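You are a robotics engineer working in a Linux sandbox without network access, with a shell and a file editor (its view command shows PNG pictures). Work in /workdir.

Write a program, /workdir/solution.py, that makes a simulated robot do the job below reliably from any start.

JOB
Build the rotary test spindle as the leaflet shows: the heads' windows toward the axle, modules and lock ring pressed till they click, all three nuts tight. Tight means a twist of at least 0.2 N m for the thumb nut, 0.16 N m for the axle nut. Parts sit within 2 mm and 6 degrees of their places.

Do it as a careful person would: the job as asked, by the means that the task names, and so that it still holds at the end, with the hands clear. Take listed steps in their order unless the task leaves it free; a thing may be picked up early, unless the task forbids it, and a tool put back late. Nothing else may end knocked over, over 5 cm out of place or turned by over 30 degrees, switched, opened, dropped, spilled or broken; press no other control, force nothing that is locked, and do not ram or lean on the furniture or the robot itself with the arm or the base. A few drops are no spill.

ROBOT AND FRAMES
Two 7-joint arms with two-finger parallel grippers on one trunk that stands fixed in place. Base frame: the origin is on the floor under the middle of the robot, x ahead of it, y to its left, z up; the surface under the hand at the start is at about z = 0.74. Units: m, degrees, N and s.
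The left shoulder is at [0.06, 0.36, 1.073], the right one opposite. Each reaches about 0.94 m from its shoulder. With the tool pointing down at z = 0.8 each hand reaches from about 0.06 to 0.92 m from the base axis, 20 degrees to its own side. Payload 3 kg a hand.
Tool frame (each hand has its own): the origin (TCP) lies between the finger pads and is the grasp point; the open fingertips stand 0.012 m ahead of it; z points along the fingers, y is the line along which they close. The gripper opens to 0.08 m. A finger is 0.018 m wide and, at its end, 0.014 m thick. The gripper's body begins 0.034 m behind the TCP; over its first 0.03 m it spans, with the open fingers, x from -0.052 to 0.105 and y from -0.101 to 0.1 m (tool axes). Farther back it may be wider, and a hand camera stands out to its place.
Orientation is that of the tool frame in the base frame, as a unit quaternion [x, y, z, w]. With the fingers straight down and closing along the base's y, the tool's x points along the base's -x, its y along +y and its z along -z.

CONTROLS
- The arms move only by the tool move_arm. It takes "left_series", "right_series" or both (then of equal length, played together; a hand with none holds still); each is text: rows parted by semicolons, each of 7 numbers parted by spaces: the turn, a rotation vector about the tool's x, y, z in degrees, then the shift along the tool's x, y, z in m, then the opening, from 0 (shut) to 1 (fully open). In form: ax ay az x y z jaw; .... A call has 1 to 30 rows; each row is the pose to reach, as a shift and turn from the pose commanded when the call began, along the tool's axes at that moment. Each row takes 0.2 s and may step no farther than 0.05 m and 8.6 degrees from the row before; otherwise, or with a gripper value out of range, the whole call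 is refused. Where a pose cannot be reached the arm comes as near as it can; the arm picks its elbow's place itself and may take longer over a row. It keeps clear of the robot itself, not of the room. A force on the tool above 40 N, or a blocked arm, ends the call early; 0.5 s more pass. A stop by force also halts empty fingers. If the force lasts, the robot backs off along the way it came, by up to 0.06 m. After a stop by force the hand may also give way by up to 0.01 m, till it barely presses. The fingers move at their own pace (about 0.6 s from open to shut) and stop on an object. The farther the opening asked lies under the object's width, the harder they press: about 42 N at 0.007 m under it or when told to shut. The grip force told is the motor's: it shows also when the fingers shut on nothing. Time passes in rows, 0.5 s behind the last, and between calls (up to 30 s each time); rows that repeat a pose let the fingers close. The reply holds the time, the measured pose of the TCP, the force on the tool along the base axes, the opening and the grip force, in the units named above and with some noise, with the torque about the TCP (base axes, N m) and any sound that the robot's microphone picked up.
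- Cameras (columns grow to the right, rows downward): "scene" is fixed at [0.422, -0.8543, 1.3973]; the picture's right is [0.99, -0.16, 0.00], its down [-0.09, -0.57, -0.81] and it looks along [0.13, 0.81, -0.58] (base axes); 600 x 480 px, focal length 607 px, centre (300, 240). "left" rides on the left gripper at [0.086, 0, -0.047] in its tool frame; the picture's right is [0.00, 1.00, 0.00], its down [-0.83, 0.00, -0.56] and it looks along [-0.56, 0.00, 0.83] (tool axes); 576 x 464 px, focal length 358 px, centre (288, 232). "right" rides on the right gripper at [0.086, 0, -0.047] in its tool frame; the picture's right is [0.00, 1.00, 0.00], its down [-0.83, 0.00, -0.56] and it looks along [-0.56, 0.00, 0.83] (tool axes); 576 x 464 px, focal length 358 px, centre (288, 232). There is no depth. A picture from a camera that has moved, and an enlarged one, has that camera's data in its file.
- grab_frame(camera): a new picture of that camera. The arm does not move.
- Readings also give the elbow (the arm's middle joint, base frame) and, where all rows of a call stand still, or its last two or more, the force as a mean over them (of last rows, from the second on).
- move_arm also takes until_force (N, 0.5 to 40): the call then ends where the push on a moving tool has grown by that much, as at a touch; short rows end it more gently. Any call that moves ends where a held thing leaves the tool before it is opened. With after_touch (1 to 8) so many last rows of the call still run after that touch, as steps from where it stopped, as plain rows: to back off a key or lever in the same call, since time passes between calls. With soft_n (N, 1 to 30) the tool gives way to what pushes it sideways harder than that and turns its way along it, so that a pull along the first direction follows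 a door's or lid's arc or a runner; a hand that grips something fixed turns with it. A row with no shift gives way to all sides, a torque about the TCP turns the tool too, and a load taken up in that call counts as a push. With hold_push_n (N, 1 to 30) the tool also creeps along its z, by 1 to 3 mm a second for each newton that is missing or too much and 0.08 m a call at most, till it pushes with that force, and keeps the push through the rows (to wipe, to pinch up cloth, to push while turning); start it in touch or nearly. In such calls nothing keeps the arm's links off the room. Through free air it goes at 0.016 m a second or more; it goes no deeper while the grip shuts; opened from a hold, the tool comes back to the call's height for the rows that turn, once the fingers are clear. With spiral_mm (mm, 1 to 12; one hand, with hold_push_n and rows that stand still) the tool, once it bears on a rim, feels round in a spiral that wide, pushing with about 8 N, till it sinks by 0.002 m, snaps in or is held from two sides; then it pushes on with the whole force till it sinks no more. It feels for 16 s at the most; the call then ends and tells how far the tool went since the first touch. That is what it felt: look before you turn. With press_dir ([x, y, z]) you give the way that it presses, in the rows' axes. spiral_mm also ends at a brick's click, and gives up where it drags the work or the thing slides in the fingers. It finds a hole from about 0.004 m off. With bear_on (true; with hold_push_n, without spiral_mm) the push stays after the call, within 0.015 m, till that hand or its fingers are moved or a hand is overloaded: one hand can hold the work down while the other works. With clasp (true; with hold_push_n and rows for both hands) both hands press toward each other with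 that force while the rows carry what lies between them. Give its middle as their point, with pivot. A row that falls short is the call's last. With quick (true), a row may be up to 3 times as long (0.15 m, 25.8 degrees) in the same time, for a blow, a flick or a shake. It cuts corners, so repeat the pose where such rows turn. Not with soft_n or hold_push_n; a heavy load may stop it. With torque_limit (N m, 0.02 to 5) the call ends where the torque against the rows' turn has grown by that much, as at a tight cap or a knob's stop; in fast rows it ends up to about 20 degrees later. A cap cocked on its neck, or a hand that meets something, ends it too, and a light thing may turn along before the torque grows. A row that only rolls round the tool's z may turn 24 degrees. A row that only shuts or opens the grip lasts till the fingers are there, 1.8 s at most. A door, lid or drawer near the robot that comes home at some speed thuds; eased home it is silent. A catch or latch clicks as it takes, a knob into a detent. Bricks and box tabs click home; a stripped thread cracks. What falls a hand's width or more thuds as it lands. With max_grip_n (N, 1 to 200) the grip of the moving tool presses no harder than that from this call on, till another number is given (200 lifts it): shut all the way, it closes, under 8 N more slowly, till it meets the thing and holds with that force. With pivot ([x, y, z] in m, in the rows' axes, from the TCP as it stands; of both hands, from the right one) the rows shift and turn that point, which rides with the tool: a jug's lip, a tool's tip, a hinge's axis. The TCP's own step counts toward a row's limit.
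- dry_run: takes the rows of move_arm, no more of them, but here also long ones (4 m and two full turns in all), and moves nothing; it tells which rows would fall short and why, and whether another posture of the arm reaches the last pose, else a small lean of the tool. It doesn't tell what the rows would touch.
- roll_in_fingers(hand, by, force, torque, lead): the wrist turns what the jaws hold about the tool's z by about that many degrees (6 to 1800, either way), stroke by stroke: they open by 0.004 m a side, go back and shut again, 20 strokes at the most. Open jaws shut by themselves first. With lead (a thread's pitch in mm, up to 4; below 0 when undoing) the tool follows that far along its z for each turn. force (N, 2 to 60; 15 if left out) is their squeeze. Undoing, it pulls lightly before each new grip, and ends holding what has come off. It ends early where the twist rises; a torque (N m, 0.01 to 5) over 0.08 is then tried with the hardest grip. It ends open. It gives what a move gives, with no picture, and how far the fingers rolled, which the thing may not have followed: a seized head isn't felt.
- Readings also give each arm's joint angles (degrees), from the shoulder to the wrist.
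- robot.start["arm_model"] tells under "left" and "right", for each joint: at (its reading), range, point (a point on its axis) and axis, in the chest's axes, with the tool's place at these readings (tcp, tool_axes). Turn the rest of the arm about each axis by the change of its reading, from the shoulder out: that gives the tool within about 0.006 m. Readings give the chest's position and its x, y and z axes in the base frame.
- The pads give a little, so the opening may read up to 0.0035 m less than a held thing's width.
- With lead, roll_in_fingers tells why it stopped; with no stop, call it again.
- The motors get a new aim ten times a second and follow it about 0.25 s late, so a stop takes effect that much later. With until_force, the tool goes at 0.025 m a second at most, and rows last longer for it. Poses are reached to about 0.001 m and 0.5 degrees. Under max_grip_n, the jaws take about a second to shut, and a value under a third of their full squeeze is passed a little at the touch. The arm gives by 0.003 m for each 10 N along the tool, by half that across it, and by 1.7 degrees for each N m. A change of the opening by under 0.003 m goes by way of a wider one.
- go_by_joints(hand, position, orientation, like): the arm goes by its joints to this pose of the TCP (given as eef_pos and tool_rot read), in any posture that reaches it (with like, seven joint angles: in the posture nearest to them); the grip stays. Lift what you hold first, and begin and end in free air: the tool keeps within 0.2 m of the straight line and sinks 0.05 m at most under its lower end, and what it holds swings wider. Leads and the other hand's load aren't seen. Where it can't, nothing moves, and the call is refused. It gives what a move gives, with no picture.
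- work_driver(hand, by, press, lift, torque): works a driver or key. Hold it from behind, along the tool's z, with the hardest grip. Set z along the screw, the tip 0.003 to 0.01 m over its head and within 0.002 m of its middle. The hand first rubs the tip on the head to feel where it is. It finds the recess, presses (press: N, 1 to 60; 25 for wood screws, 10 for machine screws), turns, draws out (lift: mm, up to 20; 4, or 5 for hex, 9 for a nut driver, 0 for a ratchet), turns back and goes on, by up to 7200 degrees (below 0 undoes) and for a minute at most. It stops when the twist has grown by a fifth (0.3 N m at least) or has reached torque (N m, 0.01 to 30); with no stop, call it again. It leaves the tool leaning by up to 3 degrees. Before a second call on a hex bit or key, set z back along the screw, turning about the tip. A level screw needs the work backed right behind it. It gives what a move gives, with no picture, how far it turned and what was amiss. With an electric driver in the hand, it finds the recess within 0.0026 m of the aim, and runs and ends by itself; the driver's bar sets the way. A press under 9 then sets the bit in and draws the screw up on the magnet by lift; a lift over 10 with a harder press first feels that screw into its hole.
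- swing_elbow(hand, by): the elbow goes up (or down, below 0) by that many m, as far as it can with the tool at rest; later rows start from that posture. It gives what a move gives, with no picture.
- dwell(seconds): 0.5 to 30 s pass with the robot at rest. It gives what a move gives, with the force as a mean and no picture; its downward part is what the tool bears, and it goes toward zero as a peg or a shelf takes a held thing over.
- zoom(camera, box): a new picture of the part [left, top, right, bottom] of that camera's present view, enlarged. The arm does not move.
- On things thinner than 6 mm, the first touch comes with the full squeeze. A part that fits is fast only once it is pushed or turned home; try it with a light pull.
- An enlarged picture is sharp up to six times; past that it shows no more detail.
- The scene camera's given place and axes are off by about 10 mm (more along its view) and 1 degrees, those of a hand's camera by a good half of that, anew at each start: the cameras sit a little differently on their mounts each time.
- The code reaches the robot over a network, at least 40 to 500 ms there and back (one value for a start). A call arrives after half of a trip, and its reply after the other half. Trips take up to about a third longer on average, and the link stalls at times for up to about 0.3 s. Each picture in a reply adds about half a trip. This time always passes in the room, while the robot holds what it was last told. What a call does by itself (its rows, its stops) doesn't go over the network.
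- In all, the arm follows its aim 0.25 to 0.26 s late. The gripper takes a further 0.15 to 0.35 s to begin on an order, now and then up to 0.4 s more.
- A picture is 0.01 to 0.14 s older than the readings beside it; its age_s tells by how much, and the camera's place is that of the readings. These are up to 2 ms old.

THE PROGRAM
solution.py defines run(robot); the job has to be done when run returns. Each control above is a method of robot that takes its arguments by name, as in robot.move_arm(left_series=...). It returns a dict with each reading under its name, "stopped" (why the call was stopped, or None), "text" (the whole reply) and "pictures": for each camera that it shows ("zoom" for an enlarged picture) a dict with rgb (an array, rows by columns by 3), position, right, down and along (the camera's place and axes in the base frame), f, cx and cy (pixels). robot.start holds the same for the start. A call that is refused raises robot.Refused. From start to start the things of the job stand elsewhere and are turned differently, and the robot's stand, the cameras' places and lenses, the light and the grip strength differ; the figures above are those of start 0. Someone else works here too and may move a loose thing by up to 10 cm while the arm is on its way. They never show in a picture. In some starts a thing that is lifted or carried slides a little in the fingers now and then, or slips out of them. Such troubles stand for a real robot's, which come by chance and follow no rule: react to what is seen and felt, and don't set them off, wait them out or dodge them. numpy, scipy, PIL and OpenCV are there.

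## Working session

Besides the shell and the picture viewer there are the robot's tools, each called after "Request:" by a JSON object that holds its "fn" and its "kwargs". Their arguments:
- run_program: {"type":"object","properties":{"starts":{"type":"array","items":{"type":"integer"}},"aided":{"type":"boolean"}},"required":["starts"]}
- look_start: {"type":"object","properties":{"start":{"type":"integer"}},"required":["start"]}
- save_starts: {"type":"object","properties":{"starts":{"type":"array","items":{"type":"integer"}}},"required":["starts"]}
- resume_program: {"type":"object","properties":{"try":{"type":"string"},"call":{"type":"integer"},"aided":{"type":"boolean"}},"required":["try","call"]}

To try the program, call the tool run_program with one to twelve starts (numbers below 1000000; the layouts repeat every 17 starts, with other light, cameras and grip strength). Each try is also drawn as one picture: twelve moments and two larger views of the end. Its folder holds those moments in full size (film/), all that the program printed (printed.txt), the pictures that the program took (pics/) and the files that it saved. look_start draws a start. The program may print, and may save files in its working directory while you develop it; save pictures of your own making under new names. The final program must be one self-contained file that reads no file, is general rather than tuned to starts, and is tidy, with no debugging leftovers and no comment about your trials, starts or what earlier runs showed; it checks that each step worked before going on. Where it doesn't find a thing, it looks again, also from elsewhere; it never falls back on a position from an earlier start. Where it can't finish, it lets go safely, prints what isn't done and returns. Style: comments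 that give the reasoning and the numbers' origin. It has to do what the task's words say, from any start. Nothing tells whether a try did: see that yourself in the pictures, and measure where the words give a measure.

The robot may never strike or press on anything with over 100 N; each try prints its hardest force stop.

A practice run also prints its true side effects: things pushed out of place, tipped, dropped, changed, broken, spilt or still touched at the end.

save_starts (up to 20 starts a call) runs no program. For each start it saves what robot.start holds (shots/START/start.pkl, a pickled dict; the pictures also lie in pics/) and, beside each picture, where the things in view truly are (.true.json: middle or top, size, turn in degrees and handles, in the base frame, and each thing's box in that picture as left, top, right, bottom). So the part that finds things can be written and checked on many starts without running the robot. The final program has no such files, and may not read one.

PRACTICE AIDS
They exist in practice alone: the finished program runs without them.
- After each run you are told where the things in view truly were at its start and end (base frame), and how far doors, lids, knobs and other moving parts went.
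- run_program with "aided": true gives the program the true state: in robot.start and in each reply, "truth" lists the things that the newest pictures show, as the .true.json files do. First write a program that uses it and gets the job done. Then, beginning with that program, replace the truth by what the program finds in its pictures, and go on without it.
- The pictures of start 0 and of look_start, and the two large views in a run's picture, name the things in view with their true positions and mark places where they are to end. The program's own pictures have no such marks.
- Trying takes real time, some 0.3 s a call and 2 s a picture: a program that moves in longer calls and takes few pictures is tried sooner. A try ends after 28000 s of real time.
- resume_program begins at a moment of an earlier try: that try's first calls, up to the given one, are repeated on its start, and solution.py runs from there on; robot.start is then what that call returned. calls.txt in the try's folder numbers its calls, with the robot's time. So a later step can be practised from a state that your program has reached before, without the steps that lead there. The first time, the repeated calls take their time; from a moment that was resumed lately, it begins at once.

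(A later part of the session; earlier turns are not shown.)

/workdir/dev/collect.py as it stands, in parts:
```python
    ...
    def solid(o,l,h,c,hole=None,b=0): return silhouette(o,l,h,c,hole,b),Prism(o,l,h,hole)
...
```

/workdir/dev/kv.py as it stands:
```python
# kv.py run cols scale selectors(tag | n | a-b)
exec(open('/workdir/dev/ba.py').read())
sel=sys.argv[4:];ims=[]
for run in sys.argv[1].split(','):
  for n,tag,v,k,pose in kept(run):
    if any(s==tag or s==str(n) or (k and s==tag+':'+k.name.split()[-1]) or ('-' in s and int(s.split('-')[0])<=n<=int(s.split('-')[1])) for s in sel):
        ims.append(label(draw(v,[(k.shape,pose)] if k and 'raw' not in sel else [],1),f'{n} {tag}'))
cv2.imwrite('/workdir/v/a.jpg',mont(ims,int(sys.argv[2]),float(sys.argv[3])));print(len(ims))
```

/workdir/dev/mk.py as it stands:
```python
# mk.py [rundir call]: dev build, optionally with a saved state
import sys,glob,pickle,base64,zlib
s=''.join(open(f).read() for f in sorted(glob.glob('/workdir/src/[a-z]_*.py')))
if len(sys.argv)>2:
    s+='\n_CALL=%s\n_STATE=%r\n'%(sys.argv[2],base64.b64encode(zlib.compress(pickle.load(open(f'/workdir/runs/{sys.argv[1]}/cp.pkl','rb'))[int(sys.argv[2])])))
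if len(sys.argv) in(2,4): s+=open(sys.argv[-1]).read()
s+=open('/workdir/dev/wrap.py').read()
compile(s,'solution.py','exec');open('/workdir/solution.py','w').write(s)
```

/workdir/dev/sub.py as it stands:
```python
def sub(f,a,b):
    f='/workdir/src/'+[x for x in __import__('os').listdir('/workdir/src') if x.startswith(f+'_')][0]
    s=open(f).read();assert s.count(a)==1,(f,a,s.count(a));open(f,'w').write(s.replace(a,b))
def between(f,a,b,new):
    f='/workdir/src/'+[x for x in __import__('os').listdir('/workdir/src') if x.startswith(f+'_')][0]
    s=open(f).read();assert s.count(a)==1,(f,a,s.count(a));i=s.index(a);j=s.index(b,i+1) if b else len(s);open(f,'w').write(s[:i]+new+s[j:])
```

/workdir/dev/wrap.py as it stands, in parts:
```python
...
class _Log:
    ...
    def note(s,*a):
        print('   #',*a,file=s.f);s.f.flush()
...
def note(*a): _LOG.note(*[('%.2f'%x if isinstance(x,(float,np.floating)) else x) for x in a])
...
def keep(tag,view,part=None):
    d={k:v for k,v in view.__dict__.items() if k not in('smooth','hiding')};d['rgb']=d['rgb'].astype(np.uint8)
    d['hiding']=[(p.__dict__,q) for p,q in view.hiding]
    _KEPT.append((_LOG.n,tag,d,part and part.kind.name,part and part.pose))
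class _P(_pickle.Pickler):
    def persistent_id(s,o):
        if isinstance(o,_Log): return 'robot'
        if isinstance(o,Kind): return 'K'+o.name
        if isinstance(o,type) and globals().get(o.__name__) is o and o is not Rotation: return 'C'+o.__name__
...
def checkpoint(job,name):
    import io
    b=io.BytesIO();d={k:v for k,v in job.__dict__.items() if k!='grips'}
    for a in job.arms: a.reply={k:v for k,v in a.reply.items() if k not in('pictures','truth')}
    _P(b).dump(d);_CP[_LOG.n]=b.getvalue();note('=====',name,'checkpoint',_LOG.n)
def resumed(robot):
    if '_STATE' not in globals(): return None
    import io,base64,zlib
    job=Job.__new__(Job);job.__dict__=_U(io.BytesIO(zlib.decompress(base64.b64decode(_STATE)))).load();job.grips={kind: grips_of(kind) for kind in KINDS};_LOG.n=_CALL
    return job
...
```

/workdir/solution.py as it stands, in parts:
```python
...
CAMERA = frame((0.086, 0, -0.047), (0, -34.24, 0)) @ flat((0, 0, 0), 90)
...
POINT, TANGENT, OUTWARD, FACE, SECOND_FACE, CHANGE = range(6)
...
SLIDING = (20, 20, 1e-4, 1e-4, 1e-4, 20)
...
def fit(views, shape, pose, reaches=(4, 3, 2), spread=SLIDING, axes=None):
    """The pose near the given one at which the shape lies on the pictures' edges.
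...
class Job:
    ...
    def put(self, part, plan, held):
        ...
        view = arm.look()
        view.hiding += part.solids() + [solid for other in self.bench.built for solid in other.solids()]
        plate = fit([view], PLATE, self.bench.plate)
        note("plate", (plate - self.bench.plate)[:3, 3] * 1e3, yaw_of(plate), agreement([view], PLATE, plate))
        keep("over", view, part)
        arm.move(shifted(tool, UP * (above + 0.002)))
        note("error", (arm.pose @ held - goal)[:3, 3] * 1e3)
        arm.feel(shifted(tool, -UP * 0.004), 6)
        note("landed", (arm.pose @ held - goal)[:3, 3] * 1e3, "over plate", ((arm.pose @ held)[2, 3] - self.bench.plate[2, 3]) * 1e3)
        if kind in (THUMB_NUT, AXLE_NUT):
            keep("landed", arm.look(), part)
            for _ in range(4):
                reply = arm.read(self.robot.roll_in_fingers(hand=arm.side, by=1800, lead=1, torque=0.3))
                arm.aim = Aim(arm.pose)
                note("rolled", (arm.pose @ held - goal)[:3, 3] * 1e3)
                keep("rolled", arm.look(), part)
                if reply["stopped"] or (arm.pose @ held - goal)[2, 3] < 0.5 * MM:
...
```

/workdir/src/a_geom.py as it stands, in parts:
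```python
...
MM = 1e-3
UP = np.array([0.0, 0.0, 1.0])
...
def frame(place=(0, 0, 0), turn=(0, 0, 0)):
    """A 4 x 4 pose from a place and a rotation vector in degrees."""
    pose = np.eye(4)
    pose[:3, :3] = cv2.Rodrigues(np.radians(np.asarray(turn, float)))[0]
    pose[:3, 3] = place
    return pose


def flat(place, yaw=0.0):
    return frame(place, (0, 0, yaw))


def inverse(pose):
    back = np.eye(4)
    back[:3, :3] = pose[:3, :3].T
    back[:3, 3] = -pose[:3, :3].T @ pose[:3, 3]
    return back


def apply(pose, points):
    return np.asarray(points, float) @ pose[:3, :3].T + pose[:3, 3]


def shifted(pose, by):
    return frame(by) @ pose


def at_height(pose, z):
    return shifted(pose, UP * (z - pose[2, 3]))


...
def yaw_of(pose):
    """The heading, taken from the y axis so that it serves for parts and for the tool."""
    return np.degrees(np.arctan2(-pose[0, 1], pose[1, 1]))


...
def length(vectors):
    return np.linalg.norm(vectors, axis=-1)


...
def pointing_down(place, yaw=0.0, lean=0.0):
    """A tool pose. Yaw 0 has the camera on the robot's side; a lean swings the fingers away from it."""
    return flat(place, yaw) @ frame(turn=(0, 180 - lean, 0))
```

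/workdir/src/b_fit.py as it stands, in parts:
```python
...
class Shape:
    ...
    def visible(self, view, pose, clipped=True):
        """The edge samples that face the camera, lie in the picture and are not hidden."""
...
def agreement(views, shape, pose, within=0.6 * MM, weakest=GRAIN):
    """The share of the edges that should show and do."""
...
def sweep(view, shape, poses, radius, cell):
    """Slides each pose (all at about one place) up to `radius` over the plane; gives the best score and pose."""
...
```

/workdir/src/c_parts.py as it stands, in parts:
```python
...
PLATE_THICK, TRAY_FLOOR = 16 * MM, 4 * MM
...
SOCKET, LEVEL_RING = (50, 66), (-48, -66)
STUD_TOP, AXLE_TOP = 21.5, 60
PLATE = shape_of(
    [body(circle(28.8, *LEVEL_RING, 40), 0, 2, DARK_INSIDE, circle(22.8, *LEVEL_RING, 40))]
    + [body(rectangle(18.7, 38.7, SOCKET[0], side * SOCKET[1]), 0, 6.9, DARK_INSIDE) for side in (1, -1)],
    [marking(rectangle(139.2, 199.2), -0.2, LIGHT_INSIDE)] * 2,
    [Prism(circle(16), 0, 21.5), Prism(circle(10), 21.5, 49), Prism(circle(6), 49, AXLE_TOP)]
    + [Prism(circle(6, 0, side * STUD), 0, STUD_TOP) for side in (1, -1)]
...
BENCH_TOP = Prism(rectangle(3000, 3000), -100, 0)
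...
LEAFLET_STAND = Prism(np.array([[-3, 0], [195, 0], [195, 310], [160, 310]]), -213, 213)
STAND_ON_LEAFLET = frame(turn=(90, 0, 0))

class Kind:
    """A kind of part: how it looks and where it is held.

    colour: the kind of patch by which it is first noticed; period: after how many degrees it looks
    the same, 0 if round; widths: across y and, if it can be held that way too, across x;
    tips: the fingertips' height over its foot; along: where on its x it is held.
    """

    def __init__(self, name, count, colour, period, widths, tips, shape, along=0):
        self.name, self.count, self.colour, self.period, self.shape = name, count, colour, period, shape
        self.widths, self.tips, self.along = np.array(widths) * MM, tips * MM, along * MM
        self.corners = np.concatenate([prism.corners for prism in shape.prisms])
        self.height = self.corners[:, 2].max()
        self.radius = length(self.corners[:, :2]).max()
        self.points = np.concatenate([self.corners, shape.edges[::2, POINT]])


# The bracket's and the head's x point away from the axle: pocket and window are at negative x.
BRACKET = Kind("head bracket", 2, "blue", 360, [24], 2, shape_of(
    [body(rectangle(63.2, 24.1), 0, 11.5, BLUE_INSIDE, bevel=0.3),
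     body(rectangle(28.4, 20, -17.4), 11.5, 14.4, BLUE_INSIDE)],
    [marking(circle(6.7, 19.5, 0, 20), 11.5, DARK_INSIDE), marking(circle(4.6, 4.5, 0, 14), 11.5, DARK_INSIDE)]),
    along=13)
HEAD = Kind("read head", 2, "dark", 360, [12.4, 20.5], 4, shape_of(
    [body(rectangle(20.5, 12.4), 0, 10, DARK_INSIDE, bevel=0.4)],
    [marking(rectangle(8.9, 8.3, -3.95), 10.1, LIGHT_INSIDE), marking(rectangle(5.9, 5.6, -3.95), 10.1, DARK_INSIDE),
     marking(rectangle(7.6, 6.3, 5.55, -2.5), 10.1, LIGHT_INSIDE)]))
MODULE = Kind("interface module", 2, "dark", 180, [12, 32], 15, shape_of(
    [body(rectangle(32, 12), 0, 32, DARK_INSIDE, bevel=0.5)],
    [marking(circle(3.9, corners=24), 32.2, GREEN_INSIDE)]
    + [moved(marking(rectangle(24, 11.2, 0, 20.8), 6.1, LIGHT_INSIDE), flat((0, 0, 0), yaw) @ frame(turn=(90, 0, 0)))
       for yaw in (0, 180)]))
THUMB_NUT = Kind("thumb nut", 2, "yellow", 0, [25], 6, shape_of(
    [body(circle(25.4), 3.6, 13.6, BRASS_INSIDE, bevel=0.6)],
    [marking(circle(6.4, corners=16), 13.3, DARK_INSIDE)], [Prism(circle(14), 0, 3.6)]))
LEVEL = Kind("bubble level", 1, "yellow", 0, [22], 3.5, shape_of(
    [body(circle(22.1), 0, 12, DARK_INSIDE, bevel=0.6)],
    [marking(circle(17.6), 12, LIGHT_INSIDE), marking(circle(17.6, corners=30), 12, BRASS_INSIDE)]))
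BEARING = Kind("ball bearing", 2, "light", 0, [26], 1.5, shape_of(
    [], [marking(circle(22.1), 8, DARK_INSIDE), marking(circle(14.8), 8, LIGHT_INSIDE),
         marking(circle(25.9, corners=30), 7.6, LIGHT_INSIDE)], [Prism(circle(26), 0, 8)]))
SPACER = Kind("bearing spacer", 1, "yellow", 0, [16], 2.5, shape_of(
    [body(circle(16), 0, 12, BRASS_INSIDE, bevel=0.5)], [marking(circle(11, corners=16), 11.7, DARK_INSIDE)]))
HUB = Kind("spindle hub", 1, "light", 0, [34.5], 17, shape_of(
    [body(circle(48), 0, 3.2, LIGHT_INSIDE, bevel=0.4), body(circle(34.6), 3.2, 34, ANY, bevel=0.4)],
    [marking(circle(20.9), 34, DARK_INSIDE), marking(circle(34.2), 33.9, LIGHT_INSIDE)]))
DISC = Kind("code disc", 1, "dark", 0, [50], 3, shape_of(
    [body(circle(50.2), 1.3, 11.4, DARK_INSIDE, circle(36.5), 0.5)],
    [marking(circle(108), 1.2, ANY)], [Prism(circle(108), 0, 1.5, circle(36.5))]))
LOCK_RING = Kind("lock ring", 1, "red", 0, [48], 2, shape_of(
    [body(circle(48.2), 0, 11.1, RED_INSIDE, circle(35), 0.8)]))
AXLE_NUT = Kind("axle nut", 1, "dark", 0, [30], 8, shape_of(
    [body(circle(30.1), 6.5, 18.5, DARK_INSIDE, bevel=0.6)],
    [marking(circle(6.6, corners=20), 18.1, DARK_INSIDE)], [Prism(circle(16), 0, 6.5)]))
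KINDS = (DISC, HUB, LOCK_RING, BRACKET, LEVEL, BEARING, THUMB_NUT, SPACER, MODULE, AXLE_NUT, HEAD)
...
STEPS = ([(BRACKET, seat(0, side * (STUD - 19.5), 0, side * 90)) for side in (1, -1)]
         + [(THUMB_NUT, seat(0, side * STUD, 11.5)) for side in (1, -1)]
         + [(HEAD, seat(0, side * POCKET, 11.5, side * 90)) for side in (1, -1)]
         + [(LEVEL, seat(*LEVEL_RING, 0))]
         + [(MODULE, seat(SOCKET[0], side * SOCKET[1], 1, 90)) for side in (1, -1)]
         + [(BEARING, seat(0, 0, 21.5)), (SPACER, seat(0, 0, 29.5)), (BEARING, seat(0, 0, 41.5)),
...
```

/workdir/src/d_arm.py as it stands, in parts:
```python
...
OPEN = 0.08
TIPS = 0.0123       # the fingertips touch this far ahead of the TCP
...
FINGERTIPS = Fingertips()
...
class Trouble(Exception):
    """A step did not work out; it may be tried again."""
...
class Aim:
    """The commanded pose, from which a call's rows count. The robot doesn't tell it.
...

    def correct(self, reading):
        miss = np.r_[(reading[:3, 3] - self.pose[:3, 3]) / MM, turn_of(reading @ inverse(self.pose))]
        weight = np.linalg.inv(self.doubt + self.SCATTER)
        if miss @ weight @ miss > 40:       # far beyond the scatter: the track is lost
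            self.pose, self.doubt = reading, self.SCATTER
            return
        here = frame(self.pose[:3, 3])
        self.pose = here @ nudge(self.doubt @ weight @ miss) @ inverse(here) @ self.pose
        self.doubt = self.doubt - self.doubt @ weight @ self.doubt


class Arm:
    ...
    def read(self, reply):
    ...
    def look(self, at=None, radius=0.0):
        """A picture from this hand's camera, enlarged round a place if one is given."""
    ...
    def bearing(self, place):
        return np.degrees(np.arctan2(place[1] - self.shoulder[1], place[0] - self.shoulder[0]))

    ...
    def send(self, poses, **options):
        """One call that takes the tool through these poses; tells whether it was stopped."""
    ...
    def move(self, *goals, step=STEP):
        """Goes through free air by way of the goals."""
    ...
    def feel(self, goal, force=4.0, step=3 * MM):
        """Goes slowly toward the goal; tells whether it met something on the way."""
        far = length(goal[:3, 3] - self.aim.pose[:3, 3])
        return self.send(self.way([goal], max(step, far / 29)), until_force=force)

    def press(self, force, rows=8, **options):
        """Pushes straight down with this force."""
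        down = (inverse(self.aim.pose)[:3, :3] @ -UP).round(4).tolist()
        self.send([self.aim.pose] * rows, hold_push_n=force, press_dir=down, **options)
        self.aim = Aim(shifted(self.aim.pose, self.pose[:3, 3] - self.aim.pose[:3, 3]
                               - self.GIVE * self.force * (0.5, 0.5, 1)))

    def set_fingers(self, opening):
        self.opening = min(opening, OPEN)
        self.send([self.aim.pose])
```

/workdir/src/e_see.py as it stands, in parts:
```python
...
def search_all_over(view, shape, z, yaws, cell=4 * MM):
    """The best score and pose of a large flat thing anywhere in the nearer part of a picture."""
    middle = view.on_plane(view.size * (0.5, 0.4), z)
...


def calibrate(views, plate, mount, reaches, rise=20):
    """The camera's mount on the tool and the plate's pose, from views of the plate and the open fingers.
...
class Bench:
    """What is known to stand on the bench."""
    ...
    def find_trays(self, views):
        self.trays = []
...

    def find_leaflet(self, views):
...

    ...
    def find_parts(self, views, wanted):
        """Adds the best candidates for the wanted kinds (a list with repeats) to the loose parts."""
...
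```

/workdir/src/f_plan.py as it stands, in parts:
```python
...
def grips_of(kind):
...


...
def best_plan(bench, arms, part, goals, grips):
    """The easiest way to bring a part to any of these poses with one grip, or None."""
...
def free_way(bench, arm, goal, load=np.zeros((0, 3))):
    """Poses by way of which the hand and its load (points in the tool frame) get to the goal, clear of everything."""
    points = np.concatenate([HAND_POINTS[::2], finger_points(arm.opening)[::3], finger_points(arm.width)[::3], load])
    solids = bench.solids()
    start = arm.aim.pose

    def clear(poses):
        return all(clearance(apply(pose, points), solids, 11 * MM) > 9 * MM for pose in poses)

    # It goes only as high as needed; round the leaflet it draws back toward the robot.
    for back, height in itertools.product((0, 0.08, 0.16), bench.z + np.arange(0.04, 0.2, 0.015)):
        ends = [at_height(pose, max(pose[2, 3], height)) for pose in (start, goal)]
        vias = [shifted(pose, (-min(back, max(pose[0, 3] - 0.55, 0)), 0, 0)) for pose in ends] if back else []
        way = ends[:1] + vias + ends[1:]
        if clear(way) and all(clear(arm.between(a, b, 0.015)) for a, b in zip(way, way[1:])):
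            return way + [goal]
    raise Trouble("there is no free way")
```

```bash
cd /workdir && cp src/g_job.py dev/g_job_v1.py && python3 - <<'EOF'
exec(open('dev/sub.py').read())
between('c','class Kind:','# The bracket\'s and','''class Kind:
    """A kind of part: how it looks, where it is held and how it goes on.

    colour: the kind of patch by which it is first noticed; period: after how many degrees it looks
    the same, 0 if round; widths: across y and, if it can be held that way too, across x;
    tips: the fingertips' height over its foot; along: where on its x it is held.
    """

    def __init__(self, name, colour, period, widths, tips, shape, along=0):
        self.name, self.colour, self.period, self.shape = name, colour, period, shape
        self.widths, self.tips, self.along = np.array(widths) * MM, tips * MM, along * MM
        self.corners = np.concatenate([prism.corners for prism in shape.prisms])
        self.height = self.corners[:, 2].max()
        self.radius = length(self.corners[:, :2]).max()
        self.points = np.concatenate([self.corners, shape.edges[::2, POINT]])


''')
import re
s=open('src/c_parts.py').read();s=re.sub(r'(Kind\("[a-z ]+"), \d,',r'\1,',s).replace('side * SOCKET[1], 1, 90)','side * SOCKET[1], 0, 90)');open('src/c_parts.py','w').write(s)
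between('d','    def press(','    def set_fingers','''    def push(self, force, poses):
        """Goes through the poses while it pushes straight down with this force."""
        down = (inverse(self.aim.pose)[:3, :3] @ -UP).round(5).tolist()
        self.send(poses, hold_push_n=force, press_dir=down)
        self.aim.sink(self.pose[2, 3] - self.GIVE * self.force[2])

    def rub(self, radius, force=4.0):
        """One light turn round the present aim, out to this radius and back."""
        angles = np.linspace(0, 2.5 * np.pi, 14)
        radii = radius * np.clip(np.minimum(angles, angles[::-1]) / (0.3 * np.pi), 0, 1)
        self.push(force, [shifted(self.aim.pose, (r * np.cos(a), r * np.sin(a), 0)) for r, a in zip(radii, angles)])

    def relax(self):
        """Gives way to the force on the tool, so that nothing springs when the fingers open."""
        self.send([self.aim.pose] * 3)
        self.send([shifted(self.aim.pose, self.GIVE * self.force * (0.5, 0.5, 1))])

''')
sub('d','''    def correct(self, reading):''','''    def sink(self, z):
        """After a push only its height is new."""
        self.pose = at_height(self.pose, z)
        self.doubt[2, 2] += 1

    def correct(self, reading):''')
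sub('f','''    solids = bench.solids()
    start = arm.aim.pose
''','''    # A part may have been put anywhere, so the way keeps above the tallest of them.
    solids = bench.solids() + [(BENCH_TOP, flat((0, 0, bench.z + HUB.height)))]
    start = arm.aim.pose
''')
sub('f','np.arange(0.04, 0.2, 0.015)','np.arange(0.06, 0.2, 0.01)')
EOF
cat > src/g_job.py <<'EOF'


# ------------------------------------------------------------------------- the job

class Job:
    def __init__(self, robot):
        self.robot = robot
        self.arms = [Arm(robot, side) for side in ("left", "right")]
        self.grips = {kind: grips_of(kind) for kind in KINDS}
        self.bench = None

    # ---- getting to know the bench

    def overviews(self, arm):
        """Pictures of this arm's half of the bench, from 0.3 m above it."""
        self.give_way_to(arm)
        arm.opening = OPEN
        views = []
        for x, y, z in ((0.40, 0.46, 1.03), (0.66, 0.44, 1.03), (0.66, 0.14, 1.03), (0.40, 0.15, 1.03), (0.54, 0.02, 1.05)):
            self.travel(arm, pointing_down((x, y * arm.sign, z), 0, -12))
            views.append(arm.look())
        return views

    def find_mount(self, arm, far, z):
        """Measures the arm's camera on the plate; z is the plate's height, if it has been felt yet."""
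        score, plate = max((search_all_over(view, PLATE, z or 0.74 + PLATE_THICK, range(0, 360, 4)) for view in far),
                           key=lambda pair: pair[0])
        if score < 0.4:
            raise Trouble("the base plate was not found")
        near = []
        facing = flat(plate[:3, 3], arm.bearing(plate[:3, 3]))
        for yaw, tilt in ((-90, 0), (-30, 20), (30, -20), (90, 0)):
            arm.move(facing @ frame(turn=(tilt, 0, 0)) @ pointing_down((-0.03, 0, 0.15), yaw))
            near.append(arm.look())
        mount, plate = calibrate(near, plate, CAMERA, (24, 16, 10, 6, 4))
        if min(agreement([view], PLATE, plate, MM) for view in near) < 0.5:
            raise Trouble("the views of the base plate don't agree")
        plate = at_height(plate, z or self.feel_plate(arm, plate))
        arm.mount, plate = calibrate(near + far, plate, mount, (16, 10, 6, 4, 3, 2, 2), rise=1e-4)
        note("cal", arm.side, score, plate[:3, 3] * 1e3, yaw_of(plate), (arm.mount - CAMERA)[:3, 3] * 1e3, [round(agreement([view], PLATE, plate), 2) for view in near], agreement(near[:1], FINGERTIPS, near[0].tool))
        return plate

    def feel_plate(self, arm, plate):
        """The plate's height, by a touch on its free corner."""
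        spot = apply(plate, (-0.052, 0.07, TIPS))
        tool = min((pointing_down(spot, yaw_of(plate) + yaw) for yaw in (-45, 135)), key=arm.strain)
        arm.opening = 0.004
        arm.move(shifted(tool, UP * 0.1), shifted(tool, UP * 0.015))
        if not arm.feel(shifted(tool, -UP * 0.01), 3):
            raise Trouble("the base plate is not where it was seen")
        z = arm.pose[2, 3] - TIPS
        arm.move(shifted(tool, UP * 0.12))
        return z

    def survey(self):
        for arm in self.arms:
            arm.move(at_height(arm.pose, max(arm.pose[2, 3], 1.0)), arm.rest)
        views, plates = [], []
        for arm in self.arms:
            far = self.overviews(arm)
            plates.append(self.find_mount(arm, far, plates[0][2, 3] if plates else None))
            views += far
        self.bench = Bench(plates[-1])
        self.map_bench(views)

    def map_bench(self, views):
        bench = self.bench
        bench.find_trays(views)
        bench.find_leaflet(views)
        for view in views:
            if bench.leaflet is not None:
                view.hiding.append((LEAFLET_STAND, bench.leaflet @ STAND_ON_LEAFLET))
            keep("survey", view)
        bench.loose = []
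        missing = bench.find_parts(views, [kind for kind, _ in STEPS[len(bench.built):]])
        note("missing", [kind.name for kind in missing])

    # ---- moving about

    def travel(self, arm, goal, load=np.zeros((0, 3))):
        way = free_way(self.bench, arm, goal, load) if self.bench else [goal]
        arm.move(*way, step=0.03 if len(load) else arm.STEP)

    def give_way_to(self, arm):
        for other in self.arms:
            if other is not arm and length(other.pose[:3, 3] - other.rest[:3, 3]) > 0.02:
                self.travel(other, other.rest)

    # ---- taking a part

    def locate(self, part, view):
        """Corrects a part's pose from a close picture."""
        shape, before = part.kind.shape, part.pose
        turns = (-8, 0, 8) if part.kind.period else (0,)
        _, pose = sweep(view, shape, [part.pose @ flat((0, 0, 0), turn) for turn in turns], 0.006, 0.4 * MM)
        part.pose = fit([view], shape, pose, (5, 3, 2), SLIDING if part.kind.period else SLIDING[:5] + (1e-4,))
        score = agreement([view], shape, part.pose)
        note("seen", part.kind.name, score, (part.pose - before)[:3, 3] * 1e3, part.pose[:3, 3] * 1e3, yaw_of(part.pose))
        keep("seen", view, part)
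        if score < 0.45:
            raise Trouble(f"the {part.kind.name} is not where it was")

    def take(self, part, goals, grips):
        bench, kind = self.bench, part.kind
        plan = best_plan(bench, self.arms, part, goals, grips)
        arm = plan.arm
        self.give_way_to(arm)
        arm.opening = min(OPEN, plan.grip.width + 0.03)
        self.travel(arm, shifted(plan.take.tool, UP * (kind.height - kind.tips + 0.06)))
        self.locate(part, arm.look())
        plan = best_plan(bench, [arm], part, goals, [plan.grip])
        arm.opening = plan.take.opening
        arm.move(shifted(plan.take.tool, UP * (kind.height - kind.tips + 0.01)))
        self.locate(part, arm.look(part.middle, kind.shape.radius + 0.01))
        arm.feel(part.pose @ plan.grip.tool)
        arm.set_fingers(0)
        # The fingers have centred and squared it, and it still stands on the floor: only its place along them is open.
        view = arm.look(part.middle, kind.shape.radius + 0.006)
        axes = flat((*(view.tool @ inverse(plan.grip.tool))[:2, 3], part.pose[2, 3]), yaw_of(view.tool))
        pose = shifted(axes, axes[:3, 0] * (axes[:3, 0] @ (part.pose - axes)[:3, 3])) @ flat((0, 0, 0), -yaw_of(plan.grip.tool))
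        part.pose = fit([view], kind.shape, pose, (10, 6, 4, 3), (1, 0.3, 1e-4, 1e-4, 1e-4, 1e-4), axes)
        note("held", (inverse(view.tool) @ pose)[:3, 3] * 1e3, "fit", (inverse(view.tool) @ part.pose)[:3, 3] * 1e3, agreement([view], kind.shape, part.pose), "width", arm.width * 1e3, arm.side, "lean", plan.grip.lean)
        keep("shut", view, part)
        bench.loose.remove(part)
        return plan, inverse(view.tool) @ part.pose

    # ---- putting it on

    def follow_plate(self, view):
        """The plate is loose and shifts a little under the work."""
        bench = self.bench
        view.hiding += [solid for part in bench.built for solid in part.solids()]
        plate = fit([view], PLATE, bench.plate, (10, 6, 4, 3, 2), (3, 3, 1e-4, 1e-4, 1e-4, 2))
        note("plate", (plate - bench.plate)[:2, 3] * 1e3, plate[:2, 3] * 1e3, yaw_of(plate), agreement([view], PLATE, plate), len(PLATE.visible(view, plate)))
        for part in bench.built:
            part.pose = plate @ inverse(bench.plate) @ part.pose
        bench.plate = plate

    def put(self, part, plan, held):
        arm, kind, bench = plan.arm, part.kind, self.bench
        seat = inverse(bench.plate) @ plan.put.pose
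        above = ENTRY[kind] * MM - seat[2, 3]
        self.travel(arm, shifted(plan.put.pose @ inverse(held), UP * (above + 0.035)), apply(held, kind.points))
        part.pose = arm.pose @ held
        view = arm.look(part.middle, kind.shape.radius + 0.006)
        part.pose = view.tool @ held
        pose = fit([view], kind.shape, part.pose, (10, 6, 4, 3), (1, 1, 1e-4, 1e-4, 1e-4, 1e-4))
        note("carried", (inverse(view.tool) @ pose - held)[:3, 3] * 1e3, agreement([view], kind.shape, pose), arm.width * 1e3)
        keep("carried", view, part)
        view = arm.look()
        view.hiding += part.solids()
        keep("over", view, part)
        self.follow_plate(view)
        goal = bench.plate @ seat
        if kind is HEAD:
            bracket = min(bench.built[:2], key=lambda other: length(other.middle - goal[:3, 3]))
            view.hiding = [solid for solid in view.hiding if solid[0] not in BRACKET.shape.prisms] + PLATE.solids(bench.plate)
            seen = fit([view], BRACKET.shape, bracket.pose, (6, 4, 3, 2), (1, 1, 1e-4, 1e-4, 1e-4, 3))
            note("bracket", (seen - bracket.pose)[:2, 3] * 1e3, yaw_of(seen), agreement([view], BRACKET.shape, seen))
            goal = seen @ inverse(bracket.pose) @ goal
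        tool = goal @ inverse(held)

        def off():
            return (arm.pose - tool)[:3, 3] * 1e3

        arm.move(shifted(tool, UP * (above + 0.003)))
        self.spot = (part, plan, tool)
        checkpoint(self, "over")
        arm.feel(shifted(tool, -UP * 0.003), 3, 2 * MM)
        note("landed", off(), "over plate", off()[2] + seat[2, 3] * 1e3)
        if kind in (THUMB_NUT, AXLE_NUT):
            raise Trouble("nut")
        for radius in (0.5, 0.9, 0.6, 1.3, 1.0, 1.7, 2.2):
            if off()[2] < 0.8:
                break
            arm.rub(radius * MM)
            note("rubbed", radius, off(), arm.force)
            if arm.force[2] < 2:
                arm.feel(at_height(arm.aim.pose, tool[2, 3] - 0.003), 3, 2 * MM)
                note("landed", off())
        arm.push(25 if kind in (MODULE, LOCK_RING) else 6, [arm.aim.pose] * 6)
        note("pressed", off(), arm.force)
        arm.relax()
        note("relaxed", off(), arm.force)
        arm.set_fingers(plan.put.opening)
        arm.move(shifted(arm.aim.pose, UP * 0.05))
        part.pose = goal
        view = arm.look(part.middle, kind.shape.radius + 0.015)
        free = fit([view], kind.shape, part.pose, (10, 6, 4, 3), (.3, .3, 3, .01, .01, 3))
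        note("built", agreement([view], kind.shape, goal), (free - goal)[:3, 3] * 1e3, agreement([view], kind.shape, free))
        keep("built", view, part)
        self.bench.built.append(part)

    def build(self):
        for kind, seat in STEPS[len(self.bench.built):]:
            checkpoint(self, kind.name)
            for attempt in range(3):
                goals = [self.bench.plate @ seat @ flat((0, 0, 0), yaw) for yaw in range(0, 360, kind.period or 15)]
                grips = [grip for grip in self.grips[kind] if grip.lean == 0 or kind not in (THUMB_NUT, AXLE_NUT)]
                plans = [(best_plan(self.bench, self.arms, part, goals, grips), part) for part in self.bench.loose if part.kind is kind]
                part = min(plans, key=lambda pair: pair[0].cost if pair[0] else np.inf)[1]
                try:
                    taken = self.take(part, goals, grips)
                    break
                except Trouble as trouble:
                    note("TROUBLE", trouble)
                    self.map_bench([view for arm in self.arms for view in self.overviews(arm)])
            self.put(part, *taken)


ENTRY = {BRACKET: STUD_TOP, THUMB_NUT: STUD_TOP, HEAD: 14.4, LEVEL: 2, MODULE: 7, BEARING: AXLE_TOP, SPACER: AXLE_TOP, HUB: AXLE_TOP,
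         DISC: AXLE_TOP, LOCK_RING: AXLE_TOP, AXLE_NUT: AXLE_TOP}


def run(robot):
    job = resumed(robot) or Job(robot)
    if not job.bench:
        job.survey()
    job.build()
EOF
sed -i "s/if isinstance(o,Kind): return 'K'+o.name/if isinstance(o,Kind): return 'K'+o.name\n        if o is CAMERA: return 'CCAMERA'/" dev/wrap.py
python3 dev/mk.py
```

```text
(no output)
```

Request:
{"fn": "run_program", "kwargs": {"starts": [0,1,7]}}

```text
start 0: the program crashed; ended at 161 s after 92 calls; force stops 0; side effects: spin nut is still touched; picture: runs/015_start0/film.png
truly, at the start (base frame, m): head bracket middle [0.412, 0.232, 0.747], turned 21.0 degrees; read head middle [0.662, 0.191, 0.749], turned -97.0 degrees; ball bearing middle [0.516, -0.366, 0.744], turned -91.0 degrees; head bracket middle [0.681, 0.15, 0.751], turned 7.0 degrees; read head middle [0.794, -0.125, 0.745], turned 145.0 degrees; ball bearing middle [0.545, 0.033, 0.744], turned -45.0 degrees; bubble level middle [0.707, 0.206, 0.75], turned -179.0 degrees; bearing spacer middle [0.689, -0.244, 0.75], turned 21.0 degrees; spindle hub middle [0.617, -0.283, 0.761], turned -90.0 degrees; code disc middle [0.705, -0.36, 0.75], turned -90.0 degrees; thumb nut middle [0.792, 0.083, 0.747], turned 0.0 degrees; interface module middle [0.596, 0.253, 0.76], turned -63.0 degrees; thumb nut middle [0.837, 0.354, 0.747], turned 75.0 degrees; interface module middle [0.837, 0.279, 0.756], turned -4.0 degrees; lock ring middle [0.827, -0.29, 0.745], turned 12.0 degrees; axle nut middle [0.454, -0.226, 0.749], turned -35.0 degrees
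truly, at the end (base frame, m): head bracket middle [0.66, 0.041, 0.763], turned 90.0 degrees; ball bearing middle [0.516, -0.366, 0.744], turned -91.0 degrees; head bracket middle [0.66, -0.08, 0.763], turned -90.0 degrees; read head middle [0.794, -0.125, 0.745], turned 145.0 degrees; ball bearing middle [0.545, 0.033, 0.744], turned -45.0 degrees; bearing spacer middle [0.689, -0.244, 0.75], turned 21.0 degrees; spindle hub middle [0.617, -0.283, 0.761], turned -90.0 degrees; code disc middle [0.705, -0.36, 0.75], turned -90.0 degrees; thumb nut middle [0.792, 0.083, 0.747], turned 0.0 degrees; interface module middle [0.596, 0.253, 0.76], turned -63.0 degrees; thumb nut middle [0.66, 0.06, 0.781], turned 40.0 degrees; interface module middle [0.837, 0.279, 0.756], turned -4.0 degrees; lock ring middle [0.827, -0.29, 0.745], turned 12.0 degrees; axle nut middle [0.454, -0.226, 0.749], turned -35.0 degrees; spindle base middle [0.66, -0.02, 0.778], turned -90.0 degrees; kitting tray middle [0.675, 0.265, 0.744], turned -90.0 degrees
Traceback (most recent call last):
  File "solution.py", line 1369, in run
    try: _run(_Log(robot))
         ~~~~^^^^^^^^^^^^^
  File "solution.py", line 1308, in run
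    job.build()
    ~~~~~~~~~^^
  File "solution.py", line 1297, in build
    self.put(part, *taken)
    ~~~~~~~~^^^^^^^^^^^^^^
  File "solution.py", line 1261, in put
    raise Trouble("nut")
<run_path>.Trouble: nut

start 1: the program crashed; ended at 119 s after 63 calls; force stops 0; side effects: none; picture: runs/015_start1/film.png
truly, at the start (base frame, m): head bracket middle [0.463, 0.154, 0.747], turned 172.0 degrees; read head middle [0.458, 0.223, 0.745], turned 29.0 degrees; ball bearing middle [0.657, -0.205, 0.748], turned 83.0 degrees; head bracket middle [0.807, 0.361, 0.747], turned 155.0 degrees; read head middle [0.766, 0.008, 0.745], turned 159.0 degrees; ball bearing middle [0.455, -0.013, 0.744], turned 72.0 degrees; bubble level middle [0.566, 0.18, 0.75], turned -171.0 degrees; bearing spacer middle [0.543, -0.107, 0.746], turned -78.0 degrees; spindle hub middle [0.456, 0.065, 0.757], turned 135.0 degrees; code disc middle [0.602, -0.366, 0.75], turned -114.0 degrees; thumb nut middle [0.59, 0.351, 0.751], turned 18.0 degrees; interface module middle [0.65, 0.242, 0.76], turned 16.0 degrees; thumb nut middle [0.752, 0.113, 0.747], turned -60.0 degrees; interface module middle [0.368, 0.111, 0.756], turned -159.0 degrees; lock ring middle [0.532, -0.273, 0.749], turned -155.0 degrees; axle nut middle [0.622, -0.272, 0.753], turned 138.0 degrees
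truly, at the end (base frame, m): head bracket middle [0.61, 0.091, 0.763], turned 90.0 degrees; read head middle [0.458, 0.223, 0.745], turned 29.0 degrees; ball bearing middle [0.657, -0.205, 0.748], turned 83.0 degrees; head bracket middle [0.807, 0.361, 0.747], turned 155.0 degrees; read head middle [0.766, 0.008, 0.745], turned 159.0 degrees; ball bearing middle [0.455, -0.013, 0.744], turned 72.0 degrees; bubble level middle [0.566, 0.18, 0.75], turned -171.0 degrees; bearing spacer middle [0.543, -0.107, 0.746], turned -78.0 degrees; spindle hub middle [0.456, 0.065, 0.757], turned 135.0 degrees; code disc middle [0.602, -0.366, 0.75], turned -114.0 degrees; interface module middle [0.368, 0.111, 0.756], turned -159.0 degrees; lock ring middle [0.532, -0.273, 0.749], turned -155.0 degrees; axle nut middle [0.622, -0.272, 0.753], turned 138.0 degrees; spindle base middle [0.61, 0.03, 0.778], turned -90.0 degrees; kitting tray middle [0.618, 0.301, 0.744], turned -90.0 degrees; leaflet middle [0.903, 0.045, 0.873], turned -89.0 degrees
Traceback (most recent call last):
  File "solution.py", line 1369, in run
    try: _run(_Log(robot))
         ~~~~^^^^^^^^^^^^^
  File "solution.py", line 1308, in run
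    job.build()
    ~~~~~~~~~^^
  File "solution.py", line 1292, in build
    taken = self.take(part, goals, grips)
  File "solution.py", line 1195, in take
    arm = plan.arm
          ^^^^^^^^
AttributeError: 'NoneType' object has no attribute 'arm'

start 7: the program crashed; ended at 161 s after 92 calls; force stops 0; side effects: spin nut is still touched; picture: runs/015_start7/film.png
truly, at the start (base frame, m): head bracket middle [0.759, 0.208, 0.747], turned 76.0 degrees; read head middle [0.713, 0.156, 0.749], turned -155.0 degrees; ball bearing middle [0.732, -0.012, 0.744], turned -94.0 degrees; head bracket middle [0.685, 0.47, 0.747], turned -109.0 degrees; read head middle [0.459, 0.318, 0.745], turned -90.0 degrees; ball bearing middle [0.699, -0.231, 0.744], turned -6.0 degrees; bubble level middle [0.473, 0.166, 0.746], turned 130.0 degrees; bearing spacer middle [0.536, -0.154, 0.746], turned 146.0 degrees; spindle hub middle [0.456, -0.093, 0.757], turned -78.0 degrees; code disc middle [0.562, -0.352, 0.75], turned -86.0 degrees; thumb nut middle [0.55, 0.19, 0.751], turned -69.0 degrees; interface module middle [0.796, 0.366, 0.756], turned -22.0 degrees; thumb nut middle [0.4, 0.293, 0.747], turned -63.0 degrees; interface module middle [0.697, 0.373, 0.76], turned -177.0 degrees; lock ring middle [0.501, -0.463, 0.745], turned -165.0 degrees; axle nut middle [0.708, -0.286, 0.749], turned 83.0 degrees
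truly, at the end (base frame, m): head bracket middle [0.61, -0.08, 0.763], turned -90.0 degrees; read head middle [0.713, 0.156, 0.749], turned -155.0 degrees; ball bearing middle [0.732, -0.012, 0.744], turned -94.0 degrees; head bracket middle [0.61, 0.041, 0.763], turned 90.0 degrees; read head middle [0.459, 0.318, 0.745], turned -90.0 degrees; ball bearing middle [0.699, -0.231, 0.744], turned -6.0 degrees; bubble level middle [0.473, 0.166, 0.746], turned 130.0 degrees; bearing spacer middle [0.536, -0.154, 0.746], turned 146.0 degrees; spindle hub middle [0.456, -0.093, 0.757], turned -78.0 degrees; code disc middle [0.562, -0.352, 0.75], turned -86.0 degrees; thumb nut middle [0.55, 0.19, 0.751], turned -69.0 degrees; thumb nut middle [0.61, 0.06, 0.781], turned -78.0 degrees; lock ring middle [0.501, -0.463, 0.745], turned -165.0 degrees; axle nut middle [0.708, -0.286, 0.749], turned 83.0 degrees; spindle base middle [0.61, -0.02, 0.778], turned -90.0 degrees; kitting tray middle [0.625, 0.265, 0.744], turned -90.0 degrees
Traceback (most recent call last):
  File "solution.py", line 1369, in run
    try: _run(_Log(robot))
         ~~~~^^^^^^^^^^^^^
  File "solution.py", line 1308, in run
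    job.build()
    ~~~~~~~~~^^
  File "solution.py", line 1297, in build
    self.put(part, *taken)
    ~~~~~~~~^^^^^^^^^^^^^^
  File "solution.py", line 1261, in put
    raise Trouble("nut")
<run_path>.Trouble: nut
```

```bash
cd /workdir && sed -i 's/^    try: _run(_Log(robot))/    try: _run(_Log(robot))\n    except Exception as e: _LOG.note(_tb.format_exc());print("DEV CRASH",repr(e))/' dev/wrap.py; for s in 0 7; do grep -E '^   #' runs/015_start$s/log.txt | cut -c5-200; done; sed -n '/checkpoint 90/,$p' runs/015_start0/log.txt | cut -c1-300
```

```text
 cal left 0.85 [660.05 -19.96 756.1 ] 0.02 [3.88 1.63 4.2 ] [np.float64(1.0), np.float64(1.0), np.float64(0.83), np.float64(1.0)] 0.86
 cal right 0.88 [659.99 -20.28 756.1 ] 0.04 [-7.55  3.98  3.42] [np.float64(1.0), np.float64(0.98), np.float64(1.0), np.float64(1.0)] 0.82
 missing []
 ===== head bracket checkpoint 42
 seen head bracket 0.87 [-0.62 -0.11  0.  ] [412.05 231.92 740.1 ] 20.87
 seen head bracket 0.87 [-0.01  0.15  0.  ] [412.05 232.06 740.1 ] 20.77
 held [-12.5    0.    13.58] fit [-12.96  -0.08  13.58] 1.00 width 23.60 left lean 0
 carried [ 0.14 -0.   -0.  ] 1.00 23.60
 plate [-0.39  0.75] [659.6  -19.53] -0.14 1.00 138
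 ===== over checkpoint 54
 landed [-0.09 -0.32  6.71] over plate 6.71
 rubbed 0.50 [ 0.21 -0.42  0.21] [ 1.4 -3.1  2.9]
 pressed [ 0.21 -0.42  0.21] [-0.5 -1.8  6.2]
 relaxed [ 0.21 -0.42  0.21] [ 1.7 -1.1  4.6]
 built 0.58 [ 0.36 -0.07  0.78] 0.78
 ===== head bracket checkpoint 62
 seen head bracket 1.00 [-0.31  0.31  0.  ] [681.51 149.92 744.1 ] 7.06
 seen head bracket 1.00 [-0.06  0.24  0.  ] [681.45 150.16 744.1 ] 7.19
 held [12.95 -0.   17.14] fit [12.79 -0.14 17.14] 1.00 width 23.60 left lean 0
 carried [-0.14 -0.01  0.  ] 0.90 23.60
 plate [ 0.17 -0.68] [659.77 -20.21] 0.13 1.00 206
 ===== over checkpoint 73
 landed [-0.1  -0.16  0.28] over plate 0.28
 pressed [ 0.2  -0.16  0.28] [-2.3  0.9  5.2]
 relaxed [-0.4   0.04  0.28] [0.7 0.3 1.4]
 built 0.85 [-0.35  0.4   0.59] 0.90
 ===== thumb nut checkpoint 80
 seen thumb nut 0.95 [-0.5  -0.12 -0.  ] [836.98 353.89 740.1 ] 5.09
 seen thumb nut 0.98 [ 0.44 -0.24  0.  ] [837.42 353.64 740.1 ] 5.09
 held [ 0.37 -0.   18.46] fit [ 0.25 -0.03 18.46] 0.97 width 23.80 left lean 0
 carried [-0.05 -0.02  0.  ] 1.00 23.80
 plate [0.27 0.5 ] [660.04 -19.71] 0.06 0.95 223
 ===== over checkpoint 91
 landed [ 0.38 -0.36  6.54] over plate 18.04
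 real time 227 cpu 32
 cal left 0.84 [609.83 -19.93 756.1 ] -0.10 [-2.36 -1.48 -7.81] [np.float64(1.0), np.float64(1.0), np.float64(0.91), np.float64(0.42)] 0.87
 cal right 0.78 [610.33 -20.02 756.1 ] -0.05 [ 5.16  4.91 -4.24] [np.float64(0.88), np.float64(0.99), np.float64(0.98), np.float64(0.99)] 0.61
 missing []
 ===== head bracket checkpoint 42
 seen head bracket 0.80 [-1.73  0.15  0.  ] [684.23 469.79 740.1 ] -108.74
 seen head bracket 0.87 [0.11 0.14 0.  ] [684.35 469.92 740.1 ] -108.70
 held [-12.92   0.    14.81] fit [-12.85   0.09  14.81] 0.98 width 23.50 left lean 0
 carried [ 0.08 -0.1   0.  ] 0.96 23.50
 plate [-0.89  0.46] [609.44 -19.56] -0.16 0.89 158
 ===== over checkpoint 54
 landed [ 0.42 -0.28  0.09] over plate 0.09
 pressed [ 0.82 -0.08 -0.01] [-0.4  0.2  5.2]
 relaxed [ 0.82 -0.08 -0.01] [0.8 0.2 4.5]
 built 0.68 [ 0.11 -0.26  0.42] 0.74
 ===== head bracket checkpoint 61
 seen head bracket 0.99 [-1.05  0.43  0.  ] [759.15 208.08 740.1 ] 75.77
 seen head bracket 0.75 [-0.17 -0.56  0.  ] [758.98 207.52 740.1 ] 75.84
 held [ 8.84 -0.   22.59] fit [ 8.38  0.14 22.4 ] 0.77 width 23.70 left lean -22
 carried [ 0.03 -0.01  0.01] 0.84 23.70
 plate [ 0.45 -0.22] [609.89 -19.78] -0.04 1.00 204
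 ===== over checkpoint 73
 landed [-0.06 -0.03 -0.2 ] over plate -0.20
 pressed [ 0.14 -0.03 -0.3 ] [-1.7  0.4  5.4]
 relaxed [-0.16  0.07 -0.3 ] [-0.4 -0.6  2.3]
 built 0.57 [-0.24 -0.99 -1.29] 0.85
 ===== thumb nut checkpoint 80
 seen thumb nut 0.90 [-0.6 -0.1 -0. ] [399.86 293.13 740.1 ] -0.49
 seen thumb nut 1.00 [ 0.2   0.51 -0.  ] [400.06 293.64 740.1 ] -0.49
 held [ 0.09  0.   17.87] fit [-0.08  0.02 17.87] 1.00 width 24.10 left lean 0
 carried [ 0.05 -0.01  0.  ] 1.00 24.10
 plate [-0.56  0.57] [609.33 -19.21] -0.02 0.91 246
 ===== over checkpoint 91
 landed [0.12 0.05 6.73] over plate 18.23
 real time 228 cpu 31
```

```bash
cd /workdir && cat > dev/probe5.py <<'EOF'

def run(robot):
    job=resumed(robot);part,plan,tool=job.spot;arm=plan.arm
    off=lambda:(arm.pose-tool)[:3,3]*1e3
    arm.feel(shifted(tool,-UP*0.003),3,2*MM);note('landed',off())
    for i in range(4):
        r=arm.read(robot.roll_in_fingers(hand=arm.side,by=1080,lead=1,torque=0.3));arm.aim=Aim(arm.pose);note('rolled',off())
        v=arm.look();keep('r',v);job.follow_plate(v)
        if r['stopped']: break
EOF
python3 dev/mk.py 015_start0 91 dev/probe5.py
```

```text
(no output)
```

Request:
{"fn": "resume_program", "kwargs": {"try": "015_start0", "call": 91}}

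```text
start 0: the program ran to its end; ended at 333 s after 7 calls; force stops 0; side effects: none; picture: runs/016_start0/film.png
truly, at the start (base frame, m): head bracket middle [0.412, 0.232, 0.747], turned 21.0 degrees; read head middle [0.662, 0.191, 0.749], turned -97.0 degrees; ball bearing middle [0.516, -0.366, 0.744], turned -91.0 degrees; head bracket middle [0.681, 0.15, 0.751], turned 7.0 degrees; read head middle [0.794, -0.125, 0.745], turned 145.0 degrees; ball bearing middle [0.545, 0.033, 0.744], turned -45.0 degrees; bubble level middle [0.707, 0.206, 0.75], turned -179.0 degrees; bearing spacer middle [0.689, -0.244, 0.75], turned 21.0 degrees; spindle hub middle [0.617, -0.283, 0.761], turned -90.0 degrees; code disc middle [0.705, -0.36, 0.75], turned -90.0 degrees; thumb nut middle [0.792, 0.083, 0.747], turned 0.0 degrees; interface module middle [0.596, 0.253, 0.76], turned -63.0 degrees; thumb nut middle [0.837, 0.354, 0.747], turned 75.0 degrees; interface module middle [0.837, 0.279, 0.756], turned -4.0 degrees; lock ring middle [0.827, -0.29, 0.745], turned 12.0 degrees; axle nut middle [0.454, -0.226, 0.749], turned -35.0 degrees
truly, at the end (base frame, m): head bracket middle [0.659, 0.041, 0.763], turned 90.0 degrees; ball bearing middle [0.516, -0.366, 0.744], turned -91.0 degrees; head bracket middle [0.659, -0.08, 0.763], turned -89.0 degrees; read head middle [0.794, -0.125, 0.745], turned 145.0 degrees; ball bearing middle [0.545, 0.033, 0.744], turned -45.0 degrees; bearing spacer middle [0.689, -0.244, 0.75], turned 21.0 degrees; spindle hub middle [0.617, -0.283, 0.761], turned -90.0 degrees; code disc middle [0.705, -0.36, 0.75], turned -90.0 degrees; thumb nut middle [0.792, 0.083, 0.747], turned 0.0 degrees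; interface module middle [0.596, 0.253, 0.76], turned -63.0 degrees; thumb nut middle [0.659, 0.06, 0.775], turned 17.0 degrees; interface module middle [0.837, 0.279, 0.756], turned -4.0 degrees; lock ring middle [0.827, -0.29, 0.745], turned 12.0 degrees; axle nut middle [0.454, -0.226, 0.749], turned -35.0 degrees; spindle base middle [0.659, -0.02, 0.778], turned -90.0 degrees; kitting tray middle [0.675, 0.265, 0.744], turned -90.0 degrees
```

```bash
cd /workdir && cat runs/016_start0/log.txt | cut -c1-420; python3 dev/kv.py 016_start0 3 0.8 r
```

```text
92 move_arm left=9:-0.01908 0.01377 0.01096 0.091 -0.014 16.3 0 until_force=3 -> t=160.9 p=[660.0,59.9,792.6] yaw=-74.7 z=[-0.1,-0.1] F=[-0.3,-0.1,0.0] T=[0.0,0.0,-0.02] w=23.9 g=42.1 q=[41,45,-16,97,17,40,-58] STOP stopped in row 5 (left hand): touch
   # landed [-0.02 -0.16  6.54]
93 roll_in_fingers hand=left by=1080 lead=1 torque=0.3 -> t=228.2 p=[659.7,60.5,791.3] yaw=113.8 z=[0.5,0.5] F=[-1.1,0.0,-0.2] T=[-0.01,0.03,0.02] w=37.9 g=0.2 q=[-6,52,38,95,-42,47,-195]  fingers rolled: 1070.0 | strokes: 7
   # rolled [-0.32  0.44  5.24]
94 grab_frame camera=left ->   
   # plate [-0.2  -0.24] [659.84 -19.95] 0.06 1.00 102
95 roll_in_fingers hand=left by=1080 lead=1 torque=0.3 -> t=294.2 p=[659.4,60.0,791.0] yaw=112.8 z=[0.1,0.6] F=[-0.1,0.3,-0.1] T=[0.01,0.0,0.02] w=37.8 g=0.0 q=[-8,54,41,95,-46,49,-195]  fingers rolled: 900.0 | strokes: 6
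   # rolled [-0.62 -0.06  4.94]
96 grab_frame camera=left ->   
   # plate [-0.29  0.09] [659.55 -19.86] 0.25 0.98 104
97 roll_in_fingers hand=left by=1080 lead=1 torque=0.3 -> t=332.9 p=[658.7,59.5,791.2] yaw=-123.7 z=[0.0,0.0] F=[0.0,0.7,0.5] T=[0.02,0.01,0.01] w=37.2 g=0.0 q=[7,46,22,97,-24,41,-83] STOP fingers rolled: 237.0 | strokes: 4 | stopped: the twist at the wrist rose to the torque asked for
   # rolled [-1.32 -0.56  5.14]
98 grab_frame camera=left ->   
   # plate [-0.26  0.4 ] [659.29 -19.46] 0.29 1.00 137
   # real time 257 cpu 1
3
```

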